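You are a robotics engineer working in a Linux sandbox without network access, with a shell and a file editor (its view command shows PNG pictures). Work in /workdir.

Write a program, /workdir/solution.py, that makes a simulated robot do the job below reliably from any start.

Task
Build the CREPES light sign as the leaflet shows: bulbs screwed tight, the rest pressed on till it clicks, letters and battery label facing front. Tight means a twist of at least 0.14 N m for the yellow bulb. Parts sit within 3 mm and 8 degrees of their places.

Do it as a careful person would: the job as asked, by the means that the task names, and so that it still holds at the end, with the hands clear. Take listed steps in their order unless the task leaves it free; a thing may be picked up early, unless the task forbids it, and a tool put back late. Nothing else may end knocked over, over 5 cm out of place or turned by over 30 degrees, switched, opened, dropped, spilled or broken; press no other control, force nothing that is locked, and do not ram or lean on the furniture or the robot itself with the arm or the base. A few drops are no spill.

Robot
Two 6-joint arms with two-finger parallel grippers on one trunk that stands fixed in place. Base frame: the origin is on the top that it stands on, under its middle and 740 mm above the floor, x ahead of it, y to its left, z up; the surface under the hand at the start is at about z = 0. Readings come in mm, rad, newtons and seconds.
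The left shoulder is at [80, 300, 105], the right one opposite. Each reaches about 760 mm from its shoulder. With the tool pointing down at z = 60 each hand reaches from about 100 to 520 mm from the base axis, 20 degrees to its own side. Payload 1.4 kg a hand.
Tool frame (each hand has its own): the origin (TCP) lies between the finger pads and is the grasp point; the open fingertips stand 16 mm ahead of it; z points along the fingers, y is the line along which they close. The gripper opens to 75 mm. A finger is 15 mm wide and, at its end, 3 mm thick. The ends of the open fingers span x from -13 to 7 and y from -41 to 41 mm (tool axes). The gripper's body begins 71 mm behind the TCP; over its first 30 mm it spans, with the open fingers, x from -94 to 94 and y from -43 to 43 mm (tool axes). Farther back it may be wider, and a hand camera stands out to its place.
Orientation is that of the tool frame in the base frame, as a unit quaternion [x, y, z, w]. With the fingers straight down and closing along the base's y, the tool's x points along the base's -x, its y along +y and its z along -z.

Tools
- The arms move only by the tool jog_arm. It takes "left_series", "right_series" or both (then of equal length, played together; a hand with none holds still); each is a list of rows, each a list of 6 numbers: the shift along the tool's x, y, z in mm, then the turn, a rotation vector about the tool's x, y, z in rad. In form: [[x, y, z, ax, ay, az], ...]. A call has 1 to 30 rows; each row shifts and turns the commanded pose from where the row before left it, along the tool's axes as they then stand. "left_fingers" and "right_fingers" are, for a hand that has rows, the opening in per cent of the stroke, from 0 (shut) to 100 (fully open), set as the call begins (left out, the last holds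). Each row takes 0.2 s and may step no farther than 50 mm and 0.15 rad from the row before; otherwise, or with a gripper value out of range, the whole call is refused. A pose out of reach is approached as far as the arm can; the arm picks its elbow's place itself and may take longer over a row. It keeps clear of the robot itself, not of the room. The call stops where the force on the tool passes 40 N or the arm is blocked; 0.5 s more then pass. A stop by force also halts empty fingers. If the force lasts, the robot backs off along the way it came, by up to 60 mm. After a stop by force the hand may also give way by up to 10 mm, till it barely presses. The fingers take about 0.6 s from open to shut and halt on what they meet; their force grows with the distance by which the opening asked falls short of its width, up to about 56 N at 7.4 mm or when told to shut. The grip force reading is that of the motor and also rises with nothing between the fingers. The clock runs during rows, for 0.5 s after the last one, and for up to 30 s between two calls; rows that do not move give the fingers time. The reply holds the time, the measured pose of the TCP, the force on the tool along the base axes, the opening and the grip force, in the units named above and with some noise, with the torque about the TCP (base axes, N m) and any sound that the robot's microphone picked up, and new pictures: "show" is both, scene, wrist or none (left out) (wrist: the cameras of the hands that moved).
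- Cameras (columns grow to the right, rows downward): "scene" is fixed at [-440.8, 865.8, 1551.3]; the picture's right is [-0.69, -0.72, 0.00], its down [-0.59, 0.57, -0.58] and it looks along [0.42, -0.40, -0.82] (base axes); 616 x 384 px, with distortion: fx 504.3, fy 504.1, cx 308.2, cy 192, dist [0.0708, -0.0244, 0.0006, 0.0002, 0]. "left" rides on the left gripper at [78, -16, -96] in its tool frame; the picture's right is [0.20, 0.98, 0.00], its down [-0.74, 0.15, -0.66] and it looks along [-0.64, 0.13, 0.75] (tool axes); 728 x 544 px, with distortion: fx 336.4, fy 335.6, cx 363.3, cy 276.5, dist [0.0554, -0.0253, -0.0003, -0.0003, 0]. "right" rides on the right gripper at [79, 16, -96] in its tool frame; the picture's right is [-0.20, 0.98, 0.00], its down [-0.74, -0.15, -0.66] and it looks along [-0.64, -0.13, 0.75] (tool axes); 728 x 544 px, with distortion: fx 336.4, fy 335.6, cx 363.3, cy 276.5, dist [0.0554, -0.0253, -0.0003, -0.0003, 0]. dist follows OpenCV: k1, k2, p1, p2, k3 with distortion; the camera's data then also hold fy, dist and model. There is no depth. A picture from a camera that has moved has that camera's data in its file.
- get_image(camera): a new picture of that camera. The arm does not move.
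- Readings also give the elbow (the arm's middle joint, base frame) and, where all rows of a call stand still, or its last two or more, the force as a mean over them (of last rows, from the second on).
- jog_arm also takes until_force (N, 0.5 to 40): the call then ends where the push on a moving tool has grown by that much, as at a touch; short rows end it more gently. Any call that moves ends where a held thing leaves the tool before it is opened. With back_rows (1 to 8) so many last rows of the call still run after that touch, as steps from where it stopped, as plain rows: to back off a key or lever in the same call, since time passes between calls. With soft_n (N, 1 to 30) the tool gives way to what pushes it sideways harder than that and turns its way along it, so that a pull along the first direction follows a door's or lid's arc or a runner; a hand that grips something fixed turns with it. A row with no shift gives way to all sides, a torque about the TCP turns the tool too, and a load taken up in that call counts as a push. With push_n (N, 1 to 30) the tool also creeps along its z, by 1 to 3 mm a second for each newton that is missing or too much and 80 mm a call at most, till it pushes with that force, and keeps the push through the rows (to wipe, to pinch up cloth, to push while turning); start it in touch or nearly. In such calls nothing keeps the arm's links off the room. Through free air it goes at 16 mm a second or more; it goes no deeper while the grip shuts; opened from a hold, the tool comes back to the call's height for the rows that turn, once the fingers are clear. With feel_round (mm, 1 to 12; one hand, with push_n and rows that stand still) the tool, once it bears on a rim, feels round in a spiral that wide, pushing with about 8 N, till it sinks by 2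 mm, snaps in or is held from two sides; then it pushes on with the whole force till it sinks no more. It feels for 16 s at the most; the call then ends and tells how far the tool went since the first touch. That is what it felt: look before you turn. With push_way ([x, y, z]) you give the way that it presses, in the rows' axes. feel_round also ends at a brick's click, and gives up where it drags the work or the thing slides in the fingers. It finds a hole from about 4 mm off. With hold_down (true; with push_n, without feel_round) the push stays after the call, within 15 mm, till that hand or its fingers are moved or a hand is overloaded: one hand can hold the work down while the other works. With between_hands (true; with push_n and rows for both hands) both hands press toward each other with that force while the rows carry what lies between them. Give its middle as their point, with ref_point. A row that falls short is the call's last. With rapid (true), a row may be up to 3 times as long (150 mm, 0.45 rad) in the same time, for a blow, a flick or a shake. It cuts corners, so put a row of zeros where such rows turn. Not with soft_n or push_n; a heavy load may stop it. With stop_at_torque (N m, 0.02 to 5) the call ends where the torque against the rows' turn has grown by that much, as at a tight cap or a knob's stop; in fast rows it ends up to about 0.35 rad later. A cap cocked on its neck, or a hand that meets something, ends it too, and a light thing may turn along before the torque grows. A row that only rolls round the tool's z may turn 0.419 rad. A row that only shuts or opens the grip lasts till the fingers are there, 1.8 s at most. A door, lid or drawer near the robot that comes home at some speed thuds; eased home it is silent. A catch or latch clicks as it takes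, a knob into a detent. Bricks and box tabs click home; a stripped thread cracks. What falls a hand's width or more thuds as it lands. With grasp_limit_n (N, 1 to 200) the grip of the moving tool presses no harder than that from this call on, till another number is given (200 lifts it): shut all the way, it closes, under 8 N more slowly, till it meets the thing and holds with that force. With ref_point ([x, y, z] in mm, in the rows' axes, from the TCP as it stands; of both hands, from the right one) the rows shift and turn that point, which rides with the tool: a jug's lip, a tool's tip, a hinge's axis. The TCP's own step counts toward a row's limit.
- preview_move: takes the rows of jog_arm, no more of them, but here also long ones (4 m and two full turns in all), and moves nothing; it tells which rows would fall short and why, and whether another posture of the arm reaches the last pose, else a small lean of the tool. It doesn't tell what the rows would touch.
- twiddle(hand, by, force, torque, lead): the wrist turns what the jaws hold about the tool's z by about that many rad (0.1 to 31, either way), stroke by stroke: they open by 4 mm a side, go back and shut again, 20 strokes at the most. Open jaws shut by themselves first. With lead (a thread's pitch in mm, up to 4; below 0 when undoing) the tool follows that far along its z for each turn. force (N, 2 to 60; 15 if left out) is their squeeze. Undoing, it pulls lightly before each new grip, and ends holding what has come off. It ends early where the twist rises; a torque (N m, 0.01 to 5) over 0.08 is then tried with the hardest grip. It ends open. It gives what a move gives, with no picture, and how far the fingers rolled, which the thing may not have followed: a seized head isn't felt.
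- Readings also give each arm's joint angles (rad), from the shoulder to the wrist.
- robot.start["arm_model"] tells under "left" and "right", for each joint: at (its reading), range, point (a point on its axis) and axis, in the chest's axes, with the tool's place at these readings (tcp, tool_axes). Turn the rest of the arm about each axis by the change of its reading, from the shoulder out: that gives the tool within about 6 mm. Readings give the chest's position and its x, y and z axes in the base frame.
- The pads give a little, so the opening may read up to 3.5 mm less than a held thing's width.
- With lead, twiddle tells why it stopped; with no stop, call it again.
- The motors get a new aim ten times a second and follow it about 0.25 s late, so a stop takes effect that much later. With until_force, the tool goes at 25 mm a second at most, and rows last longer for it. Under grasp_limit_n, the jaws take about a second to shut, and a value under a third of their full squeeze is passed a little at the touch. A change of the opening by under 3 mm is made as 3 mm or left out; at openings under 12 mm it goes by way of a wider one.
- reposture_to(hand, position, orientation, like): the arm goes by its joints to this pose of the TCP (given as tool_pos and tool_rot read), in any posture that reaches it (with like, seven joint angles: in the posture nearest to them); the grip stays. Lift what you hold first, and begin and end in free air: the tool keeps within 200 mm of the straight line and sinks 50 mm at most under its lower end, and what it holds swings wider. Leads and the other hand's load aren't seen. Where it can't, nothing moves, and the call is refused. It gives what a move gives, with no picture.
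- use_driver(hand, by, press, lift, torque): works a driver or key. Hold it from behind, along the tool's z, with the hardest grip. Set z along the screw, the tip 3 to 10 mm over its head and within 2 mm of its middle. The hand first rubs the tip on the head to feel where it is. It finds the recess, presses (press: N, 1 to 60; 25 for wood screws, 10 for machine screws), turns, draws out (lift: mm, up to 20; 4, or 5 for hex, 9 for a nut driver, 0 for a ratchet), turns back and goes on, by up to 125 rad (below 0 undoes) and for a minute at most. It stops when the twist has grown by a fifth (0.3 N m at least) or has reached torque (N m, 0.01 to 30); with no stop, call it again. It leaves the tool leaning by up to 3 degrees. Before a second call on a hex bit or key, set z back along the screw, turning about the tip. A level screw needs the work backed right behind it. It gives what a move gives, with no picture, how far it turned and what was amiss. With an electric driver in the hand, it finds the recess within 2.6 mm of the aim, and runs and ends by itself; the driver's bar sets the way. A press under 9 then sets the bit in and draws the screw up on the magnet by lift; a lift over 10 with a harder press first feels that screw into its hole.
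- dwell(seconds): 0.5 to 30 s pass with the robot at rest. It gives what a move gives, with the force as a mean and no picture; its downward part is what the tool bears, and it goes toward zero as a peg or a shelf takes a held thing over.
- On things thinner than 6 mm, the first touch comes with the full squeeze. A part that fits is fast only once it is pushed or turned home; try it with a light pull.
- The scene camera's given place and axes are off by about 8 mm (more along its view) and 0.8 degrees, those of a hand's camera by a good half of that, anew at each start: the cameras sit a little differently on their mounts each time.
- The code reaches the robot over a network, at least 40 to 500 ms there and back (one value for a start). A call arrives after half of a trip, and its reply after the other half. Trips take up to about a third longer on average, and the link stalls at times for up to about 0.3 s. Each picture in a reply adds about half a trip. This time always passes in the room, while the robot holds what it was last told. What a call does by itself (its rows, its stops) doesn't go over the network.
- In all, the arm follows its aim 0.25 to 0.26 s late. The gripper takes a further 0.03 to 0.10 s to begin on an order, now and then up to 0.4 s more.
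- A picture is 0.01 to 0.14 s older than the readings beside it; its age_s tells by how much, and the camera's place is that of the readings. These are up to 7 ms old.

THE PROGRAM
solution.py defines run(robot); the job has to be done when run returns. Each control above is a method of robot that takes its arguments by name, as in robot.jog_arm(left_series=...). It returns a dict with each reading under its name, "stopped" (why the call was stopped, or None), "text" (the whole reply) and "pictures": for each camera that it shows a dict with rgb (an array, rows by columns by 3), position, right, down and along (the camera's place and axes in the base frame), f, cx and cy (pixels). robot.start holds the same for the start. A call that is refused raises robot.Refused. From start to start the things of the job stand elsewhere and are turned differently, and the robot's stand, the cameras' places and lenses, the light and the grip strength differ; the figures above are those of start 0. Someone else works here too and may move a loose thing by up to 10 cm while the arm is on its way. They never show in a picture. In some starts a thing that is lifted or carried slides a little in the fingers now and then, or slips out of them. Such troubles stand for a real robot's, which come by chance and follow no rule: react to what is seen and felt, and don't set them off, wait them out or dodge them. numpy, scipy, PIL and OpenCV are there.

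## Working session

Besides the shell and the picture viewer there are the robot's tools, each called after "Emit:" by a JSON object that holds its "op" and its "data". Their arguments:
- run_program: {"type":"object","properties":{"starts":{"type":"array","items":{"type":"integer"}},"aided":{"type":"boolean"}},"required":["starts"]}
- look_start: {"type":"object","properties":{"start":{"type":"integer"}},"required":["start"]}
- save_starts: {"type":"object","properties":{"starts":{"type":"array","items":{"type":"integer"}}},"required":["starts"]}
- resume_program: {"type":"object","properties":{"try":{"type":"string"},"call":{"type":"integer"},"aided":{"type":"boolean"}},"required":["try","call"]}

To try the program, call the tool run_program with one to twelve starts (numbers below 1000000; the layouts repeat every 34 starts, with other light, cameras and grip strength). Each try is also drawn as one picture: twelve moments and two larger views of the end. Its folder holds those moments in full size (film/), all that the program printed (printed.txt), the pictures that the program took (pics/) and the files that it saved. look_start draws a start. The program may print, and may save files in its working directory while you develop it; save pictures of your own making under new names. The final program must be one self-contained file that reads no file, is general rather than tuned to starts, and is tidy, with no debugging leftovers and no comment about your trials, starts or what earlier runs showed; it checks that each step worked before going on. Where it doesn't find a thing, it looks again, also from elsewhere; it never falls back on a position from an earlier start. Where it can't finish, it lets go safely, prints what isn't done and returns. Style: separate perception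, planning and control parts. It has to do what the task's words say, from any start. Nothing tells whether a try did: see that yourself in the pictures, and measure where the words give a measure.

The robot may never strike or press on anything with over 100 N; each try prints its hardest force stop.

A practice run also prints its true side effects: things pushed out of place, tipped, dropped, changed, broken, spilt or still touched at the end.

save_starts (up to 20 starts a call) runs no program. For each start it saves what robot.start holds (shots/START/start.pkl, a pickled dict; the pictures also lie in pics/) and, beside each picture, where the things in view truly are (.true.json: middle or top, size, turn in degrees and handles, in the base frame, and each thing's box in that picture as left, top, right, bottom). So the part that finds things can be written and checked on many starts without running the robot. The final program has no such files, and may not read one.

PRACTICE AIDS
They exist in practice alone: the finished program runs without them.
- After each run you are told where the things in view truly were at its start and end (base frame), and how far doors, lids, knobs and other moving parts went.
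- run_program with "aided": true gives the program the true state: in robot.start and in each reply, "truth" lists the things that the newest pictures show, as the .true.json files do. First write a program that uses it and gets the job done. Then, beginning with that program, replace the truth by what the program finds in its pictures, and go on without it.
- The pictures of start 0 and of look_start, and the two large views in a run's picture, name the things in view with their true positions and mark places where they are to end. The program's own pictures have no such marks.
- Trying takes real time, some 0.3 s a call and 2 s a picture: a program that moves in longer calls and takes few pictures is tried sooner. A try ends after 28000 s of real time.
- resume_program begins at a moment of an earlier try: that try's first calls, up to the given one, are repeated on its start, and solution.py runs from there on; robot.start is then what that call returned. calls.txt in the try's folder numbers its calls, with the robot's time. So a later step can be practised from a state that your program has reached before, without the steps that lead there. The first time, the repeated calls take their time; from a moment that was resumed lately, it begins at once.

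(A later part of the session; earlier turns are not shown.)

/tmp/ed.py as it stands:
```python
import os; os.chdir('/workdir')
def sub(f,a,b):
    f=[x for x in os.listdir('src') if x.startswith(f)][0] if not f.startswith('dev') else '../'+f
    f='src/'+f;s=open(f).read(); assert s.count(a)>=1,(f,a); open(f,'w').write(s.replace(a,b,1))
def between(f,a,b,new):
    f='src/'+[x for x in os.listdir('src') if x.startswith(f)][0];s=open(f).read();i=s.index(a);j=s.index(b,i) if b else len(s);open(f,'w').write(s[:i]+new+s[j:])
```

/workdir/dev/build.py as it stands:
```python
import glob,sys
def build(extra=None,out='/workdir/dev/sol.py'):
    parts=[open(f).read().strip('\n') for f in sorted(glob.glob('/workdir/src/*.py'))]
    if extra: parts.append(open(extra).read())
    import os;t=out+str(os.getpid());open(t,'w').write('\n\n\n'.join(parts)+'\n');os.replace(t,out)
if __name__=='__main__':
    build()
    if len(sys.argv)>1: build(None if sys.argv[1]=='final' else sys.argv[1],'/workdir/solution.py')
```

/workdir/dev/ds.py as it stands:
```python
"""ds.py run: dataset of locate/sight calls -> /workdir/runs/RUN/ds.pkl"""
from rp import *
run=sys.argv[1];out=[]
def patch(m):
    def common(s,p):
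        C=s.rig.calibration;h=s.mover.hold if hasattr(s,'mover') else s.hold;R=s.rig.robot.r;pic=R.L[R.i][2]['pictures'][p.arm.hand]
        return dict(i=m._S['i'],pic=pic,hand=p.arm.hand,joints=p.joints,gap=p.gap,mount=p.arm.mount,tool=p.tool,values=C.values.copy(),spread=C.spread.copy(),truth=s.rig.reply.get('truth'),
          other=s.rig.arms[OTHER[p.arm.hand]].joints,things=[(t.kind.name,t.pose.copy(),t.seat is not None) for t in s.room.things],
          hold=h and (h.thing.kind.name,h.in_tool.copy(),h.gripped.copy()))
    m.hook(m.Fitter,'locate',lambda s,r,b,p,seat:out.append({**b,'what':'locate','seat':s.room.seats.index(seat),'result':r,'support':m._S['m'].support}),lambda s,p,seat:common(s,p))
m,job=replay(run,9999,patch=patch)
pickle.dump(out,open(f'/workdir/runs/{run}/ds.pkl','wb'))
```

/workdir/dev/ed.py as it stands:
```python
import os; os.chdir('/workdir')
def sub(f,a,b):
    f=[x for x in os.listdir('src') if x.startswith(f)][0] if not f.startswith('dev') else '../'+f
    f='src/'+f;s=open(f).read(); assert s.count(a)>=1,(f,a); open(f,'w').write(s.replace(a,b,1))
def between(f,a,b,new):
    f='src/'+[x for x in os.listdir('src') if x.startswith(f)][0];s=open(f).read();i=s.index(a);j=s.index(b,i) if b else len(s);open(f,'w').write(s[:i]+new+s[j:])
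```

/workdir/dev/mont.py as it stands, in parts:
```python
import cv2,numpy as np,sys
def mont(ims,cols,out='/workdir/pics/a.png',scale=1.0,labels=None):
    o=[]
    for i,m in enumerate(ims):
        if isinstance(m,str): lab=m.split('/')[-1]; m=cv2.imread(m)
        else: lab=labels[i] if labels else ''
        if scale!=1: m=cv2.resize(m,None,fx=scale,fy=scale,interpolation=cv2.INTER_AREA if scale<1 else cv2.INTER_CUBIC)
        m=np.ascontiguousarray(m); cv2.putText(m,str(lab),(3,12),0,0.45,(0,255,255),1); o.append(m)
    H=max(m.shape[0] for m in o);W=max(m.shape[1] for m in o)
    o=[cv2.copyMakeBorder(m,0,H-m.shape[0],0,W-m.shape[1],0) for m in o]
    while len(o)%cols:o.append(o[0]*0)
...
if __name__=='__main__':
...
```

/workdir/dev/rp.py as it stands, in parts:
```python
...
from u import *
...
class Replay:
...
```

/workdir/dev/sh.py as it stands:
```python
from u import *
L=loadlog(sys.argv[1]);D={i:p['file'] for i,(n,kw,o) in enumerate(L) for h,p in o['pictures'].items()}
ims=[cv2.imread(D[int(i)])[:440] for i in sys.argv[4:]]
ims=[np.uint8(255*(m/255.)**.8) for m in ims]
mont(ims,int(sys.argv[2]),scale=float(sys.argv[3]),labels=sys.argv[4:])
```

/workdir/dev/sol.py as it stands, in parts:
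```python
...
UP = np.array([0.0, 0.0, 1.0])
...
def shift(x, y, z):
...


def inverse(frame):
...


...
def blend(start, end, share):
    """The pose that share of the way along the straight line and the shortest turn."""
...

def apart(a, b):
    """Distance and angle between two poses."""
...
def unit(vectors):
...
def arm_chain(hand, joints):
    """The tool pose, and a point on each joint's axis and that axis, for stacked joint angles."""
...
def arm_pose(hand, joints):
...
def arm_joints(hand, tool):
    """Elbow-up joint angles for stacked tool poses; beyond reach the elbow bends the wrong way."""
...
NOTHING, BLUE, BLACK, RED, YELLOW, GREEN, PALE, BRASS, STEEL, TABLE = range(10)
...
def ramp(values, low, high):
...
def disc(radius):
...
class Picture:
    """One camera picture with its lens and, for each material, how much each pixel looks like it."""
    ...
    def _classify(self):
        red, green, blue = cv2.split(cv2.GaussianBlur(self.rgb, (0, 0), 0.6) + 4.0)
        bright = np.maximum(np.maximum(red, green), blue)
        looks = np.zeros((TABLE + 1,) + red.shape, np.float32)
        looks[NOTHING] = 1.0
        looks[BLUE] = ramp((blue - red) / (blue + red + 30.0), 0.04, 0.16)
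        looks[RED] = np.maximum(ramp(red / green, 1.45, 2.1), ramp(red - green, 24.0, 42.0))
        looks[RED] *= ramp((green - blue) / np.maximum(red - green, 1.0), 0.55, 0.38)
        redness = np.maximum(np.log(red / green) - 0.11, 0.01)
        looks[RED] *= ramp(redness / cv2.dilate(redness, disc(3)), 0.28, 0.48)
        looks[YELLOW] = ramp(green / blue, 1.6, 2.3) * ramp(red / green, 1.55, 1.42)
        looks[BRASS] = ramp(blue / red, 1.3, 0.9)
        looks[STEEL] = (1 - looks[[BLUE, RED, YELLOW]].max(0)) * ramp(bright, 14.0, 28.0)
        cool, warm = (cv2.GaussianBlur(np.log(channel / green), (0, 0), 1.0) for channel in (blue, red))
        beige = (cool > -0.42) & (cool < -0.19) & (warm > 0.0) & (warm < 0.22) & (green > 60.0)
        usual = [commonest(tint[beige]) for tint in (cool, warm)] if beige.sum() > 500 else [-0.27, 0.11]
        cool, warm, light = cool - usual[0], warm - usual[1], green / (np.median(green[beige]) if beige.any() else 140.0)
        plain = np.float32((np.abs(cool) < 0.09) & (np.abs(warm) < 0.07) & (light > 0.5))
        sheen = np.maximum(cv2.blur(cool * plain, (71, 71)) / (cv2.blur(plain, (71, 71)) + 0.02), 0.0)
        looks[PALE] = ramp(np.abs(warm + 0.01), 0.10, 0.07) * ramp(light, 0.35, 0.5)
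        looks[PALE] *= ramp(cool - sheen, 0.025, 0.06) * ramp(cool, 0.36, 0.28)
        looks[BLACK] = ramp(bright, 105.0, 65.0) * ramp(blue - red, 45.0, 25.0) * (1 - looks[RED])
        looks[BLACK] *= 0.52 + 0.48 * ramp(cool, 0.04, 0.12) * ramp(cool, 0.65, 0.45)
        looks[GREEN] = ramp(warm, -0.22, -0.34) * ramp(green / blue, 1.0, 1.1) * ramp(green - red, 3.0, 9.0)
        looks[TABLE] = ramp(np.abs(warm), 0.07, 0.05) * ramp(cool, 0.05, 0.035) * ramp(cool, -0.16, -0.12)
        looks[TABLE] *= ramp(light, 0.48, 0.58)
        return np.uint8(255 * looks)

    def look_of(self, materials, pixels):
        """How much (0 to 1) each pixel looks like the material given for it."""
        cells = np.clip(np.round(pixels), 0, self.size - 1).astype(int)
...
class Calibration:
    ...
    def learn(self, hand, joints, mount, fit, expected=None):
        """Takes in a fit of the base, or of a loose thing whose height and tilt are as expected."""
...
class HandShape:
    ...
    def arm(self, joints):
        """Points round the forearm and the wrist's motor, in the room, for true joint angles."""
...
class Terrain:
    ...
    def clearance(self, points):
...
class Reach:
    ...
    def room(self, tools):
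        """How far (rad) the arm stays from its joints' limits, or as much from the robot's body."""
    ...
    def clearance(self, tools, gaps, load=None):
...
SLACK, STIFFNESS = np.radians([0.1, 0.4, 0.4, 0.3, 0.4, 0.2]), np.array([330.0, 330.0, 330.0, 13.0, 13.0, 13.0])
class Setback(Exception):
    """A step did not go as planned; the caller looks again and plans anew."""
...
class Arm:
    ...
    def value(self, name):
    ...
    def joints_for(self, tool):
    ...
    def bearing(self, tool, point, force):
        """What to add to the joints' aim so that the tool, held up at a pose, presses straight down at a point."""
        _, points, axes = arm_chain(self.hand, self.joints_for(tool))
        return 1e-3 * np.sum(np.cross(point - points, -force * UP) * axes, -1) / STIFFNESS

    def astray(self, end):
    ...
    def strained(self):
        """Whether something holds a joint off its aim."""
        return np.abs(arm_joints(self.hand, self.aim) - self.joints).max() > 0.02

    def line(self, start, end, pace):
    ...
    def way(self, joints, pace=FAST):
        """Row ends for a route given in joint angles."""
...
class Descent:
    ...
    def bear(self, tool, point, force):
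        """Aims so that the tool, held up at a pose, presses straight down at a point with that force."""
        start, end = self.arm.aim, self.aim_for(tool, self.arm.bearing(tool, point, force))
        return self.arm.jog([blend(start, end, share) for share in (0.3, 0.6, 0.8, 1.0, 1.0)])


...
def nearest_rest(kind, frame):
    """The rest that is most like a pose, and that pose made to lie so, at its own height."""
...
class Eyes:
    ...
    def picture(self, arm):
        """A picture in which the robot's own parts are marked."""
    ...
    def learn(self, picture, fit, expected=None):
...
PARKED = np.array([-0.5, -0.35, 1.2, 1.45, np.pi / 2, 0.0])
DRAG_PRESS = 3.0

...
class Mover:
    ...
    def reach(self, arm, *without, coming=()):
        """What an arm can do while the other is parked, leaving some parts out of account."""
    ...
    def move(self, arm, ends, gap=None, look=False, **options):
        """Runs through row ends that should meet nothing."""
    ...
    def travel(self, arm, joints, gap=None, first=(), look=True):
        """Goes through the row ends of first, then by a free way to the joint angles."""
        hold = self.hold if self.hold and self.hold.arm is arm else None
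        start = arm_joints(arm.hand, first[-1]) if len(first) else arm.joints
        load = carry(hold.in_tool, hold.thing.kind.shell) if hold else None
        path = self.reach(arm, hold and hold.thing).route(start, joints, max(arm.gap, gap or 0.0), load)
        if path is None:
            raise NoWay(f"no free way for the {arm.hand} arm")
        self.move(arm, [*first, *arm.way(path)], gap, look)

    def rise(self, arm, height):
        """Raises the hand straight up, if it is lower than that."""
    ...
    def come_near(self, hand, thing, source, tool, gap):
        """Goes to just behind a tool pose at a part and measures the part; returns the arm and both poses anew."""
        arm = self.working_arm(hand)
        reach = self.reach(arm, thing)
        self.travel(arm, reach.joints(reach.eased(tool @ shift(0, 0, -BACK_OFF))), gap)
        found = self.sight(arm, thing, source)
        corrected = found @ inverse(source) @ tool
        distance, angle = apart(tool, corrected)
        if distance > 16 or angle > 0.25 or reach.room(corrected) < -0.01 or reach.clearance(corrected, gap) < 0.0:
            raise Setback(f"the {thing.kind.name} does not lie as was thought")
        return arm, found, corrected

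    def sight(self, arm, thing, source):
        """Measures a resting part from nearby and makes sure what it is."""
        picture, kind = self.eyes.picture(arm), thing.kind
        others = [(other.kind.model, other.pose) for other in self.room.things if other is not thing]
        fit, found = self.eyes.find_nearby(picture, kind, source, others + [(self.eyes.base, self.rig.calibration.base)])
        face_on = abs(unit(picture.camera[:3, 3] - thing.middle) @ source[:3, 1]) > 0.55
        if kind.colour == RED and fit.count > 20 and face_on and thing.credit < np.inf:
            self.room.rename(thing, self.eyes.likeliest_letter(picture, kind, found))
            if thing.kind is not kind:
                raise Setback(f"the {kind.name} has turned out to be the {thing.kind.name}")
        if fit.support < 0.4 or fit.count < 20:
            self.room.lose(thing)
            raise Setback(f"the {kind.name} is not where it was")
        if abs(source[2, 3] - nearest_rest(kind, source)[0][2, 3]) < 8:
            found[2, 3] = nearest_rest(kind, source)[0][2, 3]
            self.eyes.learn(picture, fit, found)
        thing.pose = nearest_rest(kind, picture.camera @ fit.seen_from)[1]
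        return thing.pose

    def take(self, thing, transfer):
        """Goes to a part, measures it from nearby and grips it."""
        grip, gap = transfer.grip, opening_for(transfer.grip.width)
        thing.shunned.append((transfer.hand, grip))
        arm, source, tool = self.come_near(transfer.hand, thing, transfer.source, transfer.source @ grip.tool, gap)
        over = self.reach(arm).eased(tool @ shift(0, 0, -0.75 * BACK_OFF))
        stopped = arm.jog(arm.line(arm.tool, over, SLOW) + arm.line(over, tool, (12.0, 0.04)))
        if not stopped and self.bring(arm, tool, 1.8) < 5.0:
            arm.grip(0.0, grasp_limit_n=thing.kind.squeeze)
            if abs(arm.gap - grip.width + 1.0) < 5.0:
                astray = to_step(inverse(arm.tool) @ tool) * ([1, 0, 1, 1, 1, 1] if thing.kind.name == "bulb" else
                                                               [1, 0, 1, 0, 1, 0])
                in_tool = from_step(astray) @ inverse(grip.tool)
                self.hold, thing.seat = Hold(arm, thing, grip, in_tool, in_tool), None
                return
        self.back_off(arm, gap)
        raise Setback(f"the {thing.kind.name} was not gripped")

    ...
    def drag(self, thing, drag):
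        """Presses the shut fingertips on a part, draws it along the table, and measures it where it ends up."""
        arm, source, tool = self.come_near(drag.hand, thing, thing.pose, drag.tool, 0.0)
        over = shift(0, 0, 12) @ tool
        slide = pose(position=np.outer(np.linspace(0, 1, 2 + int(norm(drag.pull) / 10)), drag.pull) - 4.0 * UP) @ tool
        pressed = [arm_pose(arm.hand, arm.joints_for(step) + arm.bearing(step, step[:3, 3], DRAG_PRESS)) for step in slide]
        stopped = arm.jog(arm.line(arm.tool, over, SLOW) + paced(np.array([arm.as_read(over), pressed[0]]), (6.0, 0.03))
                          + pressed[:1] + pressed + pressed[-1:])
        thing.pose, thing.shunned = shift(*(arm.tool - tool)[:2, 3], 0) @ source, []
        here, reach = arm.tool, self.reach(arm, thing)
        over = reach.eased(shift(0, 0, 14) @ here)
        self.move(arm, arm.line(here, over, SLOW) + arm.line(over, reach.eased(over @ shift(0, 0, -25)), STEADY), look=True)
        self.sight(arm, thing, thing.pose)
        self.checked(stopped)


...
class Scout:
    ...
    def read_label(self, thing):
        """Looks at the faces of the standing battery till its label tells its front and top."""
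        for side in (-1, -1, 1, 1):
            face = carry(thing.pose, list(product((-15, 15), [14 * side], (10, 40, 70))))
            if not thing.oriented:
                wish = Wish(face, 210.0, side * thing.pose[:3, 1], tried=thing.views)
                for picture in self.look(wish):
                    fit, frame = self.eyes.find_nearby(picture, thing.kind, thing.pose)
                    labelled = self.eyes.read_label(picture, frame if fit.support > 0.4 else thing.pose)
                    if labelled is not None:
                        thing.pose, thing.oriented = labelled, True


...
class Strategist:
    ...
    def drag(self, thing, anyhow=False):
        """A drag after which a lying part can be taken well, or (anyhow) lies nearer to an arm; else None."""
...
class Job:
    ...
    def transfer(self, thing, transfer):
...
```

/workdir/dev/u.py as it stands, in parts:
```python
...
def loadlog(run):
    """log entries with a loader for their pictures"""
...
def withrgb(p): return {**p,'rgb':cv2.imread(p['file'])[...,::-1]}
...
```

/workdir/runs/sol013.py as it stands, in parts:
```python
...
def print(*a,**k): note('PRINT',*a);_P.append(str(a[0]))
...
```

```bash
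cd /workdir; grep -n -A14 "slipped" runs/013_start9/notes.txt | tail -22 | cut -c1-140; ps aux | grep ds.py | head -3; cat src/55*.py | sed -n 1,75p
```

```text
413:457 1370s PRINT letter 6 (S): the S slipped out of the fingers
414-458 1372s look 273.00 ('left', [415.0, 473.0, 370.0])
415-458 1372s things
416-460 1381s look 273.00 ('left', [371.0, 447.0, 349.0])
417-460 1381s things
418-461 1384s look 273.00 ('left', [534.0, 412.0, 412.0])
419-461 1384s things
420-462 1388s look 416.00 ('left', [426.0, 181.0, 350.0])
421-462 1388s things
422-463 1392s look 416.00 ('left', [298.0, 410.0, 368.0])
423-463 1392s things
424-464 1396s look 416.00 ('left', [403.0, 365.0, 403.0])
425-464 1396s things
426-466 1404s look 420.00 ('right', [387.0, -198.0, 395.0])
427-466 1404s things
agent     7147  0.0  0.0   4320  2628 ?        S    23:39   0:00 grep ds.py
# ----------------------------------------------------------------------------------------------
# Planning: the hand's shape, and how each kind of part can rest and be gripped
# ----------------------------------------------------------------------------------------------

SPINS = pose(turn(2, np.arange(24) * np.pi / 12))


def lattice(corners, counts):
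    """Points that fill a quadrilateral (4 corners) or the faces of a hexahedron (two rings of 4)."""
    corners = np.asarray(corners, float).reshape(-1, 4, 3)
    u, v, w = (axis.ravel()[:, None] for axis in np.meshgrid(*(np.linspace(0, 1, n) for n in counts), indexing="ij"))
    rings = [(1 - v) * ((1 - u) * ring[0] + u * ring[1]) + v * ((1 - u) * ring[3] + u * ring[2]) for ring in corners]
    outside = np.any(np.hstack([u, v, w]) % 1 == 0, 1)
    return ((1 - w) * rings[0] + w * rings[-1])[outside]


def block_corners(x0, x1, y0, y1, z0, z1):
    return np.array([[(x, y, z) for x, y in rectangle(x0, x1, y0, y1)] for z in (z0, z1)], float)


class HandShape:
    """Points on a gripper, its camera and its arm."""

    CAMERA_PROFILE = [(70, -103), (87, -88), (101, -105), (84, -121)]
    AROUND = 42.0 * unit([(1, 0, 0), (0, 1, 0), (-1, 0, 0), (0, -1, 0), (0, 0, -1), *product((-1, 1), (-1, 1), [-1.2])])

    def __init__(self, hand):
        self.hand = hand
        fingers = []
        for side in (-1, 1):
            rings = finger_rings(FINGER + [FINGER_ROOT], side)
            fingers.append(np.vstack([lattice(rings[k:k + 2], counts)
                                      for k, counts in enumerate([(2, 3, 5), (2, 4, 4), (2, 4, 2)])]))
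        camera = [[(x, -16 * SIDE[hand] + dy, z) for x, z in self.CAMERA_PROFILE] for dy in (-14, 14)]
        drum = [(-44 + 36 * np.cos(a), 36 * np.sin(a), z) for a in np.arange(8) * np.pi / 4 for z in (-125, -160, -195)]
        body = np.vstack([lattice(block_corners(-96, 14, -43, 43, -101, -69), (9, 6, 2)), lattice(camera, (2, 2, 2)),
                          [(40, -8 * SIDE[hand], -100)], drum])
        self.points = np.vstack(fingers + [body])
        self.spread = np.concatenate([np.full(len(fingers[0]), -0.5), np.full(len(fingers[1]), 0.5), np.zeros(len(body))])
        self.points, keep = np.unique(np.round(np.c_[self.points, self.spread], 1), axis=0, return_index=True)
        self.points, self.spread = self.points[:, :3], self.spread[keep]
        self.margins = 0.03 * np.linalg.norm(self.points, axis=1)

    def opened(self, gap):
        return self.points + np.multiply.outer(np.multiply.outer(gap, self.spread), [0.0, 1.0, 0.0])

    def arm(self, joints):
        """Points round the forearm and the wrist's motor, in the room, for true joint angles."""
        _, places, axes = arm_chain(self.hand, joints)
        elbow, knuckle, wrist = places[..., 2:3, :], places[..., 3:4, :], places[..., 4:5, :]
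        middles = np.concatenate([knuckle + np.array([[0.0], [0.25], [0.5], [0.8]]) * (elbow - knuckle),
                                  wrist + 64.0 * SIDE[self.hand] * axes[..., 4:5, :]], -2)
        return (middles[..., None, :] + self.AROUND).reshape(middles.shape[:-2] + (5 * len(self.AROUND), 3))


@dataclass
class Grip:
    """A tool pose in a part's own frame; firm grips may press the part home."""
    tool: np.ndarray
    width: float
    cost: float
    firm: bool


def grips_round(skin, closing, point, lead, leans, cost=0.0, firm_within=-1.0):
    """Grips closing along x (0) or y (1) with a point that far ahead of the TCP, leaning from straight down."""
    grips = []
    for lean, flip in product(np.radians(leans), (0.0, np.pi)):
        rotation = turn(closing, lean) @ turn(2, np.pi / 2 * (1 - closing) + flip) @ turn(1, np.pi)
        tool = pose(rotation, point) @ shift(0, 0, -lead)
        x, y, z = carry(inverse(tool), skin).T
        back = np.interp(-z, [-section[0] for section in FINGER], [section[2] for section in FINGER])
        between, pads = (z < 16) & (x < 8) & (x > back - 1), (z < 15) & (z > -22) & (np.abs(x) < 6.5)
        if pads.sum() < 10 or z.min() < -58:
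            continue
```

```bash
cd /workdir/dev; sed -n 75,167p ../src/55*.py; python3 sh.py 013_start9 2 0.8 458 460 461 464
```

```text
            continue
        low, high = y[pads].min(), y[pads].max()
        if y[between].min() > low - 1.1 and y[between].max() < high + 1.1:
            firm = abs(lean) <= np.radians(firm_within)
            grips.append(Grip(tool @ shift(0, (low + high) / 2, 0), high - low + 1, cost, firm))
    return grips


def resting(model, rotation):
    """The pose of a model so turned that it touches the table, with its middle over the origin."""
    middle = rotation @ model.middle
    return pose(rotation, [-middle[0], -middle[1], -(model.points @ rotation[2] - model.radius[:, 0]).min()])


@dataclass
class Kind:
    """A kind of part. It may be left in its first few rests; a round one looks alike after any spin about z."""
    name: str
    model: Model
    colour: int
    rests: list
    layovers: int
    grips: list
    squeeze: float
    least_area: float
    round: bool = False
    skin: np.ndarray = field(init=False)
    shell: np.ndarray = field(init=False)
    tools: np.ndarray = field(init=False)
    widths: np.ndarray = field(init=False)

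    def __post_init__(self):
        self.rests = [resting(self.model, rotation) for rotation in self.rests]
        self.skin, self.shell = self.model.skin(2), self.model.skin(9)
        self.tools, self.widths = np.array([grip.tool for grip in self.grips]), np.array([grip.width for grip in self.grips])

    def alike(self, frame):
        """The poses that can not be told from one."""
        return frame @ SPINS if self.round else frame[None]

    def yaws(self, rest):
        """The turns on the table that make it look different."""
        return [0.0] if self.round and rest[2, 2] > 0.9 else np.radians(np.arange(0, 360, 10))


QUARTER = np.pi / 2
STAND_UP_LEANS = np.array([-130, -120, -110, -100, -90, -80, -70, -65, -60, -55, -50, -42])


def letter_kind(letter):
    model = letter_model(letter)
    skin, lying = model.skin(1), QUARTER + np.arctan2(5, 70)
    height = {"C": 72, "E": 78, "P": 67, "R": 67, "S": 72}[letter]
    grips = grips_round(skin, 0, (0, 0, height), 10, np.concatenate([STAND_UP_LEANS, -STAND_UP_LEANS]), 0.1, 66)
    grips += grips_round(skin, 0, (0, 0, height), 4, [-32, -24, -16, -8, 8, 16, 24, 32], 0.45, 45)
    grips += grips_round(skin, 0, (0, 0, 8.5), 7, np.outer([-1, 1], np.arange(60, 141, 10)).ravel(), 0.1)
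    grips += grips_round(skin, 1, (0, 0, 81), -6, np.arange(-49, 50, 7), 0.0, 66)
    grips += grips_round(skin, 1, (0, 0, 75), 0, [-110, -90, -70, -60, 60, 70, 90, 110], 0.2)
    rests = [turn(0, lying), np.eye(3), turn(0, -lying), turn(1, -QUARTER), turn(1, QUARTER)]
    return Kind(letter, model, RED, rests, 2, grips, 45.0, 700.0)


def battery_kind():
    model = battery_model()
    skin, grips = model.skin(1), []
    for height, upright in ((64, 0), (11, 180)):
        grips += grips_round(skin, 0, (0, 0, height), 6, upright + np.concatenate([STAND_UP_LEANS, -STAND_UP_LEANS]), 0.1, 66)
        for closing in (0, 1):
            grips += grips_round(skin, closing, (0, 0, height), 0, upright + np.arange(-40, 41, 8), 0.0, 45)
        grips += grips_round(skin, 1, (0, 0, height), 0, upright + np.array([-110, -90, -70, -60, 60, 70, 90, 110]), 0.2)
    grips += grips_round(skin, 0, (0, 0, 37.5), 6, np.outer([-1, 1], np.arange(50, 131, 10)).ravel(), 0.1)
    rests = [turn(0, QUARTER), np.eye(3), turn(0, -QUARTER), turn(0, np.pi), turn(1, QUARTER), turn(1, -QUARTER)]
    return Kind("battery", model, PALE, rests, 3, grips, 45.0, 800.0)


def knob_kind():
    model = knob_model()
    grips = grips_round(model.skin(1), 1, (0, 0, 12), 8, np.arange(-48, 49, 8), 0.0, 66)
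    grips += grips_round(model.skin(1), 1, (0, 0, 10.5), 8, np.outer([-1, 1], np.arange(56, 181, 12)).ravel(), 0.2)
    return Kind("knob", model, PALE, [np.eye(3), turn(1, QUARTER)], 1, grips, 40.0, 250.0, True)


def bulb_kind():
    model = bulb_model()
    grips = grips_round(model.skin(1), 1, (0, 0, GLOBE_CENTRE), 3, np.arange(-64, 65, 8), 0.0, 90)
    kind = Kind("bulb", model, YELLOW, [np.eye(3), turn(1, QUARTER - 0.16)], 0, grips, 20.0, 600.0, True)
    kind.rests[0] = shift(0, 0, BLOCK_FLOOR)
    return kind


def kit():
    kinds = [bulb_kind(), knob_kind(), battery_kind()] + [letter_kind(letter) for letter in sorted(set(WORD))]
    return {kind.name: kind for kind in kinds}
```

View /workdir/pics/a.png

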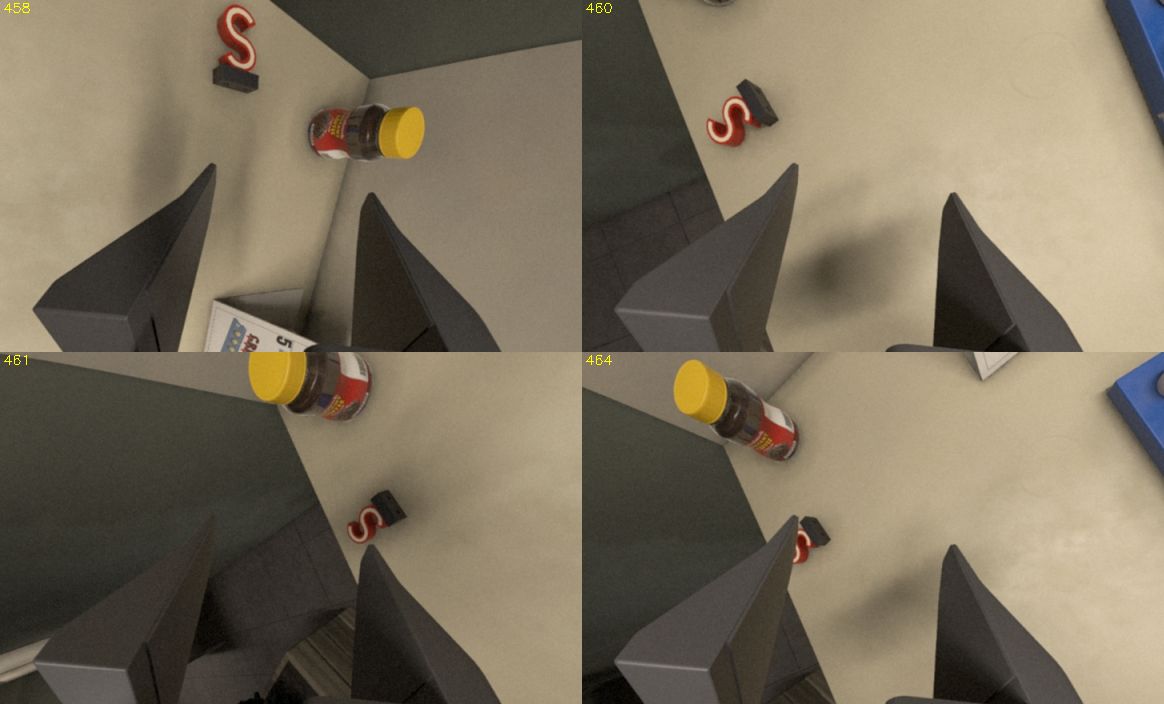

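```bash
cd /workdir/dev; cat > t1.py <<'EOF'
from u import *
L=loadlog('013_start9');ims=[]
for i,c in ((458,(295,55)),(460,(185,140)),(461,(470,210))):
    p=Picture(withrgb(list(L[i][2]['pictures'].values())[0]))
    s=np.s_[max(c[1]-55,0):max(c[1]-55,0)+110,c[0]-55:c[0]+55]
    row=p.rgb[c[1],c[0]-25:c[0]+25:2]
    if i==458: print(row.round().astype(int).T)
    ims+=[cv2.resize(x,None,fx=3,fy=3,interpolation=0) for x in (np.uint8(p.rgb[s][...,::-1]),cv2.cvtColor(p.looks[RED][s],8),cv2.cvtColor(p.looks[TABLE][s],8),cv2.cvtColor(p.looks[PALE][s],8))]
mont(ims,4,scale=.8)
EOF
python3 t1.py; grep -n -B12 "slipped" ../runs/013_start9/notes.txt | tail -14 | cut -c1-170
```

```text
[[108 107 104  98  90  84  71  67  70  70  71  68  71  78  94 111 120 131 162 184 188 159 125 134 129]
 [ 93  92  90  84  77  66  40  23  24  21  21  19  20  21  22  25  30  53 111 155 157 107  62  98 111]
 [ 73  71  69  66  59  50  29  13  14  12  13  10  11  12  14  14  17  34  85 121 124  82  43  76  86]]
401-441 1328s   bear 18.00 [ 0.6 -0.6  0.2  0.4 -0.1  0. ] [-0.9, 0.3, 18.3]
402-442 1330s   bear 0.00 [-0.1  0.6  1.7  0.8  0.   0. ] [0.3, -4.3, 3.6]
403-444 1332s DONE letter 5 (E)
404-444 1332s PLAN letter 6 (S) [440. 332.  13.] l/65>[480. 500.   0.]u l/7>[149.  57.  62.]u cpu 4.0
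405-445 1341s   sight S 0.65 146 [ 9.7 -1.9 -2.6 -0.2 -6.5  0.4]
406-448 1346s   took 41.80 [ 0.1  0.  -0.4  0.  -0.2  0. ] F [-0.9, -0.9, 2.0]
407-449 1353s   held  [ 0.7 -0.4 -0.2 -0.4 -0.6  0.7] gap 41.80 0.67/148 0.68/150 0.68/150 0.68/150 0.68/150 0.68/150 0.68/150
408-452 1357s   put
409-452 1357s PLAN letter 6 (S) [478. 504.  43.] l/7>[149.  57.  62.]u cpu 0.6
410-453 1362s   sight S 0.58 124 [ 0.4  2.7  0.6  0.5 -0.4  1.3]
411-456 1367s   took 19.80 [ 0.6  0.  -0.5  0.  -0.1 -0. ] F [-0.4, 0.7, -0.2]
412-457 1370s   REPLY stopped in row 8 (left hand): the held thing left the tool; the commanded pose is now the measured one
413:457 1370s PRINT letter 6 (S): the S slipped out of the fingers
```

View /workdir/pics/a.png

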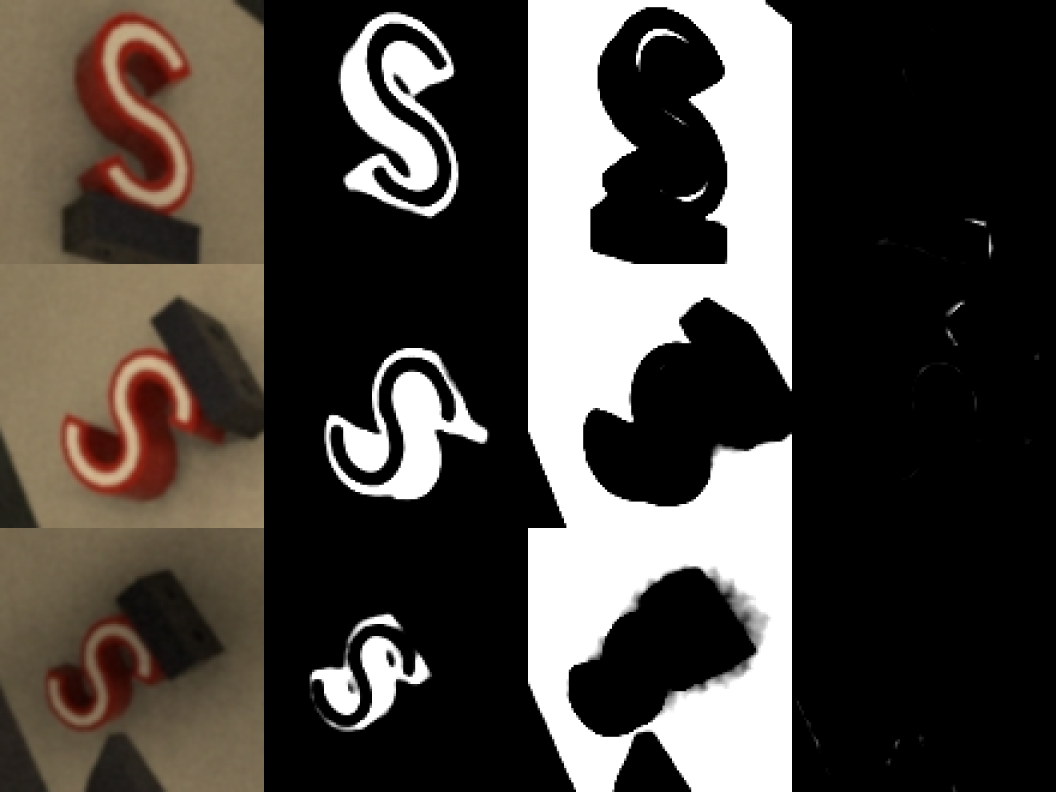

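```bash
cd /workdir/dev; grep -h -E "slipped|SLID" ../runs/013_*/notes.txt | cut -c1-150; grep -n "strained\|bearing(" ../src/*.py; cat > e1.py <<'EOF'
from ed import *
sub('40','''        looks[TABLE] *= ramp(light, 0.48, 0.58)
''','''        looks[TABLE] *= ramp(light, 0.48, 0.58)
        nearby = (cv2.blur(green * looks[TABLE], (91, 91)) + 0.02 * green / light) / (cv2.blur(looks[TABLE], (91, 91)) + 0.02)
        light_strip = cv2.morphologyEx(ramp(looks[RED], 0.1, 0.5), cv2.MORPH_CLOSE, disc(8)) * ramp(red / nearby, 1.25, 1.35)
        looks[RED] = np.maximum(looks[RED], light_strip)
''')
sub('70','''        """What to add to the joints' aim so that the tool, held up at a pose, presses straight down at a point."""
        _, points, axes = arm_chain(self.hand, self.joints_for(tool))
        return 1e-3 * np.sum(np.cross(point - points, -force * UP) * axes, -1) / STIFFNESS
''','''        """What to add to the joints' aim so that the tool, held up at a pose, exerts a force at a point."""
        _, points, axes = arm_chain(self.hand, self.joints_for(tool))
        return 1e-3 * np.sum(np.cross(point - points, force) * axes, -1) / STIFFNESS
''')
sub('70','self.arm.bearing(tool, point, force))','self.arm.bearing(tool, point, -force * UP))')
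sub('70','''        """Whether something holds a joint off its aim."""
        return np.abs(arm_joints(self.hand, self.aim) - self.joints).max() > 0.02
''','''        """Whether the force on the tool is more than the joints' friction explains."""
        return norm(self.value("wrist_force")) > 12.0
''')
sub('80','''        self.move(arm, [*first, *arm.way(path)], gap, look)
''','''        self.move(arm, [*first, *arm.way(path)], gap, look)
        arm.aim = blend(arm.aim, arm.reading, 0.75)
''')
sub('80','DRAG_PRESS = 3.0','DRAG_PRESS, DRAG_FRICTION = 8.0, 0.4')
sub('80','''drag.pull) - 4.0 * UP) @ tool
        pressed = [arm_pose(arm.hand, arm.joints_for(step) + arm.bearing(step, step[:3, 3], DRAG_PRESS)) for step in slide]
''','''drag.pull) - 2.5 * UP) @ tool
        forces = DRAG_PRESS * (np.outer(ramp(np.arange(len(slide)), 0, 2), DRAG_FRICTION * unit(drag.pull)) - UP)
        pressed = [arm_pose(arm.hand, arm.joints_for(step) + arm.bearing(step, step[:3, 3], force))
                   for step, force in zip(slide, forces)]
''')
sub('80','''        corrected = found @ inverse(source) @ tool
        distance, angle = apart(tool, corrected)
        if distance > 16 or angle > 0.25 or reach.room(corrected) < -0.01 or reach.clearance(corrected, gap) < 0.0:
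            raise Setback(f"the {thing.kind.name} does not lie as was thought")
        return arm, found, corrected
''','''        corrected = thing.pose @ inverse(source) @ tool
        distance, angle = apart(tool, corrected)
        if distance > 16 or angle > 0.25 or reach.room(corrected) < -0.01 or reach.clearance(corrected, gap) < 0.0:
            raise Setback(f"the {thing.kind.name} does not lie as was thought")
        return arm, found @ inverse(source) @ tool
''')
sub('80','returns the arm and both poses anew.','returns the arm and that pose anew.')
sub('80','arm, source, tool = self.come_near(transfer.hand','arm, tool = self.come_near(transfer.hand')
sub('80','arm, source, tool = self.come_near(drag.hand','arm, tool = self.come_near(drag.hand')
sub('80','shift(*(arm.tool - tool)[:2, 3], 0) @ source, []','shift(*(arm.tool - tool)[:2, 3], 0) @ thing.pose, []')
sub('80','''        """Measures a resting part from nearby and makes sure what it is."""''','''        """Measures a resting part from nearby and makes sure what it is; returns its pose as this arm sees it."""''')
sub('80','''        if abs(source[2, 3] - nearest_rest(kind, source)[0][2, 3]) < 8:
            found[2, 3] = nearest_rest(kind, source)[0][2, 3]
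            self.eyes.learn(picture, fit, found)
        thing.pose = nearest_rest(kind, picture.camera @ fit.seen_from)[1]
        return thing.pose
''','''        if abs(source[2, 3] - nearest_rest(kind, source)[0][2, 3]) < 8:
            self.eyes.learn(picture, fit, at_height(found, nearest_rest(kind, source)[0]))
        found = nearest_rest(kind, picture.camera @ fit.seen_from)[1]
        thing.pose = at_height(found, source)
        return found
''')
sub('81','thing.pose, thing.oriented = labelled, True','thing.pose, thing.oriented = at_height(labelled, nearest_rest(thing.kind, labelled)[0]), True')
EOF
python3 e1.py; grep -n "def " ../src/10*.py; cat ../src/65*.py
```

```text
313 980s   held SLID [  7.5  -0.4   2.2   0.8 -19.8   1.2] gap 27.60 0.18/18 0.47/50 0.47/50 0.77/58 0.47/50 0.33/33 0.47/50
457 1370s PRINT letter 6 (S): the S slipped out of the fingers
../src/70_rig.py:64:    def bearing(self, tool, point, force):
../src/70_rig.py:75:    def strained(self):
../src/70_rig.py:154:        start, end = self.arm.aim, self.aim_for(tool, self.arm.bearing(tool, point, force))
../src/80_moves.py:94:            if distance < within and angle < within / 80 or distance > 9.0 or arm.strained:
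../src/80_moves.py:208:        pressed = [arm_pose(arm.hand, arm.joints_for(step) + arm.bearing(step, step[:3, 3], DRAG_PRESS)) for step in slide]
18:def turn(axis, angle):
30:def pose(rotation=np.eye(3), position=(0.0, 0.0, 0.0)):
37:def shift(x, y, z):
41:def inverse(frame):
46:def carry(frame, points):
54:def on_table(x, y, yaw):
59:def heading(frame):
63:def to_step(frame):
69:def from_step(step):
73:def blend(start, end, share):
78:def apart(a, b):
84:def unit(vectors):
89:def wrap(angle):
93:def swing(source, target):
100:def arm_chain(hand, joints):
118:def arm_pose(hand, joints):
122:def arm_joints(hand, tool):
141:def foot_distance(points):
146:def body_gap(hand, joints):
155:def joint_room(joints):
# ----------------------------------------------------------------------------------------------
# Planning: chains of transfers that bring a part to its seat
# ----------------------------------------------------------------------------------------------


def opening_for(width, tight=False):
    return np.minimum(width + (9.0 if tight else 22.0), STROKE)


def good_grips(reaches, kind, frame):
    """How many grips take a part that rests on the table with room to spare."""
    poses = kind.alike(frame)[::3]
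    tools, gaps = poses[:, None] @ kind.tools, np.tile(opening_for(kind.widths), (len(poses), 1))
    count = 0
    for reach in reaches.values():
        roomy = reach.lifting_room(tools, 12.0) > 0.07
        count += np.sum(reach.entry_clearance(tools[roomy], gaps[roomy]) > 5.0) if roomy.any() else 0
    return count


@dataclass
class Station:
    """Poses in which a part may be left, how far it must go straight up there, what that costs, and the seat there."""
    poses: np.ndarray
    lift: float
    cost: float = 0.0
    seat: Seat = None


@dataclass
class Transfer:
    """One hand takes the part from one pose and leaves it in another, at a station."""
    hand: str
    grip: Grip
    source: np.ndarray
    target: np.ndarray
    station: Station


class TransferPlanner:
    """The cheapest chain from a station to one of some goals; clearances are checked only as they are needed."""

    def __init__(self, kind, reaches, start, layovers, goals, shunned=(), fewest=1, later_reaches=None):
        self.kind, self.stations, self.fewest = kind, [start, *layovers, *goals], fewest
        self.reaches, self.later_reaches = reaches, later_reaches or reaches
        self.poses = np.concatenate([station.poses for station in self.stations])
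        self.station = np.repeat(np.arange(len(self.stations)), [len(station.poses) for station in self.stations])
        self.lift, self.fee, self.seated = np.array([(station.lift, station.cost, station.seat is not None)
                                                     for station in self.stations])[self.station].T
        self.first, self.last = self.station == 0, self.station > len(layovers)
        self.free_choice = ~self.first & (self.seated == 0)
        self.costs = np.stack([self._reach_costs(reaches[hand]) for hand in HANDS], 1)
        lean = np.arccos(np.clip(-kind.tools[:, 2, 2], -1, 1))
        self.costs[self.seated > 0] += np.where([grip.firm for grip in kind.grips], 2.5 * lean ** 2, np.inf)
        for hand, grip in shunned:
            self.costs[self.first, HANDS.index(hand)] += [0.6 * (other is grip) for other in kind.grips]
        self.checked = np.zeros(self.costs.shape[:2], bool)

    def _reach_costs(self, reach):
        room = reach.lifting_room(self.poses[:, None] @ self.kind.tools, self.lift[:, None])
        costs = 12 * np.maximum(0.2 - room, 0) ** 2 + 50 * np.maximum(LEAST_ROOM - room, 0)
        return np.where(room > 0.08 * self.free_choice[:, None], costs, np.inf) + [grip.cost for grip in self.kind.grips]

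    def _check(self, index, side):
        """Adds the cost of nearness to obstacles and of a cramped arm for all grips of one hand at one pose."""
        reach = (self.reaches if self.first[index] else self.later_reaches)[HANDS[side]]
        costs = self.costs[index, side]
        open_ = np.flatnonzero(np.isfinite(costs))
        tools = self.poses[index] @ self.kind.tools[open_]
        clear = reach.entry_clearance(tools, opening_for(self.kind.widths[open_], self.seated[index]))
        joints = reach.joints(tools)
        cramp = np.maximum(np.c_[joints[:, 0] - 1.0, joints[:, 2] - 2.2, joints[:, 1:4].sum(1) - 3.5], 0.0).sum(1)
        squeeze = 0.005 * np.maximum(14 - clear, 0) ** 2 + (0.3 if self.seated[index] else 1.0) * np.maximum(LEAST_CLEARANCE - clear, 0)
        costs[open_] += np.where(clear > 5.0 * self.free_choice[index], squeeze + 0.6 * cramp, np.inf)
        self.checked[index, side] = True

    def _cheapest(self):
        """The least cost as far as is known, and (source, side, grip, target) of each transfer in that chain."""
        costs = self.costs.reshape(len(self.poses), -1)
        arrived, rounds, best = np.where(self.first, 0.0, np.inf), [], (np.inf, 0, 0)
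        for count in range(1, 6):
            if count >= best[0]:
                break
            taking = arrived[:, None] + costs
            sources = taking.argmin(0)
            leaving = taking.min(0) + costs
            columns, arrived = leaving.argmin(1), leaving.min(1) + 1.0 + self.fee
            origins = np.arange(len(arrived))
            goal = np.flatnonzero(self.last)[arrived[self.last].argmin()]
            best = min(best, (arrived[goal], count, goal)) if count >= self.fewest else best
            if self.kind.round:
                order = np.lexsort((arrived, self.station))
                origins = order[np.searchsorted(self.station[order], self.station)]
            arrived = np.where(self.first | self.last, np.inf, arrived[origins])
            rounds.append((sources, columns, origins))
        chain, target = [], best[2]
        for number in reversed(range(best[1] if np.isfinite(best[0]) else 0)):
            sources, columns, _ = rounds[number]
            source = sources[columns[target]]
            chain.insert(0, (source, *divmod(columns[target], len(self.kind.grips)), target))
            target = rounds[number - 1][2][source]
        return best[0], chain

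    def plan(self):
        """The cost and the transfers; there are none if no chain is possible."""
        for index, side in product(np.flatnonzero(~self.free_choice), (0, 1)):
            self._check(index, side)
        while True:
            cost, chain = self._cheapest()
            doubtful = {(index, side) for source, side, _, target in chain for index in (source, target)
                        if not self.checked[index, side]}
            if not doubtful:
                return cost, [Transfer(HANDS[side], self.kind.grips[grip], self.poses[source], self.poses[target],
                                       self.stations[self.station[target]]) for source, side, grip, target in chain]
            for index, side in doubtful:
                for other in np.flatnonzero((self.station == self.station[index]) & ~self.checked[:, side]):
                    self._check(other, side)
```

```bash
cd /workdir; awk '$1>=295 && $1<=330' runs/013_start13/notes.txt | cut -c1-190; ls runs/013_*/ds.pkl
```

```text
295 941s   sight battery 0.83 104 [-1.8 -3.1 -1.1 -0.2  0.6 -1.4]
299 947s   took 27.60 [-1.   0.  -0.6 -0.   0.1 -0. ] F [0.8, 1.8, -0.7]
300 952s   held  [ 1.6  0.1 -0.4  0.1 -0.9 -0. ] gap 27.60 0.86/82
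300 952s   seat [ 3.2  0.4 63.1 -0.1  0.9 -0. ] 0.47/170 moved [-1.   0.1  0.3] TRUE [372.0, -179.0, 131.0] yaw -90.0 tilt 1
302 956s   held  [ 1.5  0.1 -0.4  0.1 -0.9 -0. ] gap 27.60 0.89/85
302 956s   seat [ 1.3 -0.3 21.8 -0.6 -0.1 -0.1] 0.46/121 moved [-1.2 -0.1  0.1] TRUE [372.0, -176.0, 90.0] yaw -90.0 tilt 1
303 958s   held  [ 1.2 -0.  -0.2  0.  -0.7 -0.1] gap 27.60 0.82/78
303 958s   seat [-0.8  0.1 26.4 -0.1 -0.2  0.2] 0.46/134 moved [-0.6 -0.2 -0.2] TRUE [372.0, -175.0, 95.0] yaw -90.0 tilt 0
304 961s   held  [ 1.3  0.  -0.3 -0.  -0.8 -0.1] gap 27.60 0.81/77
304 961s   seat [-1.1 -0.2 26.3  0.1  0.4 -0.2] 0.47/138 moved [-0.3  0.1 -0.1] TRUE [371.0, -174.0, 94.0] yaw -90.0 tilt 0
305 963s   held  [ 1.1 -0.1 -0.2 -0.1 -0.6 -0.3] gap 27.60 0.82/78
305 963s   seat [ 0.9  0.7 26.4 -0.2 -0.3  0.2] 0.46/130 moved [-0.6  0.2  0.1] TRUE [372.0, -176.0, 95.0] yaw -90.0 tilt 0
306 965s   held  [ 1.3  0.  -0.4 -0.  -0.7 -0.1] gap 27.60 0.82/79
306 965s   seat [-0.9 -0.6 26.2 -0.1  0.2 -0.1] 0.43/119 moved [0. 0. 0.] TRUE [371.0, -176.0, 94.0] yaw -90.0 tilt 0
307 968s   FORCE [-0.5, -2.2, 15.9] sink
307 968s   sink [16.5  0.6 11.7  0.5 -3.7  0.4] [-0.5, -2.2, 15.9]
308 970s   bear 18.00 [22.3 -1.3  4.   0.1 -5.   0.8] [1.9, -1.0, 26.6]
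309 972s   bear 26.00 [22.8 -2.1  0.5 -0.3 -5.1  0.5] [1.5, -2.0, 28.7]
310 974s   bear 33.00 [23.  -2.4 -1.8 -0.5 -5.   0.4] [-0.2, -5.0, 31.2]
311 975s   bear 0.00 [25.9  0.9  5.3  1.1 -5.8  0.6] [-0.1, 0.6, 8.1]
312 978s   sink [ 2.2  1.5 29.5  0.2 -0.4  0.2] [-1.4, -0.6, -2.7]
313 980s   held SLID [  7.5  -0.4   2.2   0.8 -19.8   1.2] gap 27.60 0.18/18 0.47/50 0.47/50 0.77/58 0.47/50 0.33/33 0.47/50
313 980s   seat [-12.1   1.   28.3   1.2  19.3  -1.2] 0.46/133 moved [-0.7  0.2  0.2] TRUE [370.0, -167.0, 98.0] yaw -90.0 tilt 36
315 985s   RESUME
315 985s PRINT battery: a move was cut short: something is in the way
317 991s   FORCE [4.1, 5.0, 20.6] resume
317 991s   RESUME
317 991s PRINT battery: a move was cut short: it fell short
319 995s   RESUME
319 995s PRINT battery: a move was cut short: it fell short
321 999s   FORCE [5.1, -1.2, 16.2] resume
321 999s   RESUME
321 999s PRINT battery: a move was cut short: it fell short
323 1004s   RESUME
323 1004s PRINT battery: a move was cut short: it fell short
325 1009s   FORCE [3.3, -0.8, 14.9] resume
325 1009s   RESUME
325 1009s PRINT battery: a move was cut short: it fell short
327 1015s   RESUME
327 1015s PRINT battery: a move was cut short: it fell short
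328 1018s   held  [-1.3 -0.6  1.  -0.1 -0.2 -0.5] gap 27.60 0.78/59
runs/013_start13/ds.pkl
runs/013_start5/ds.pkl
```

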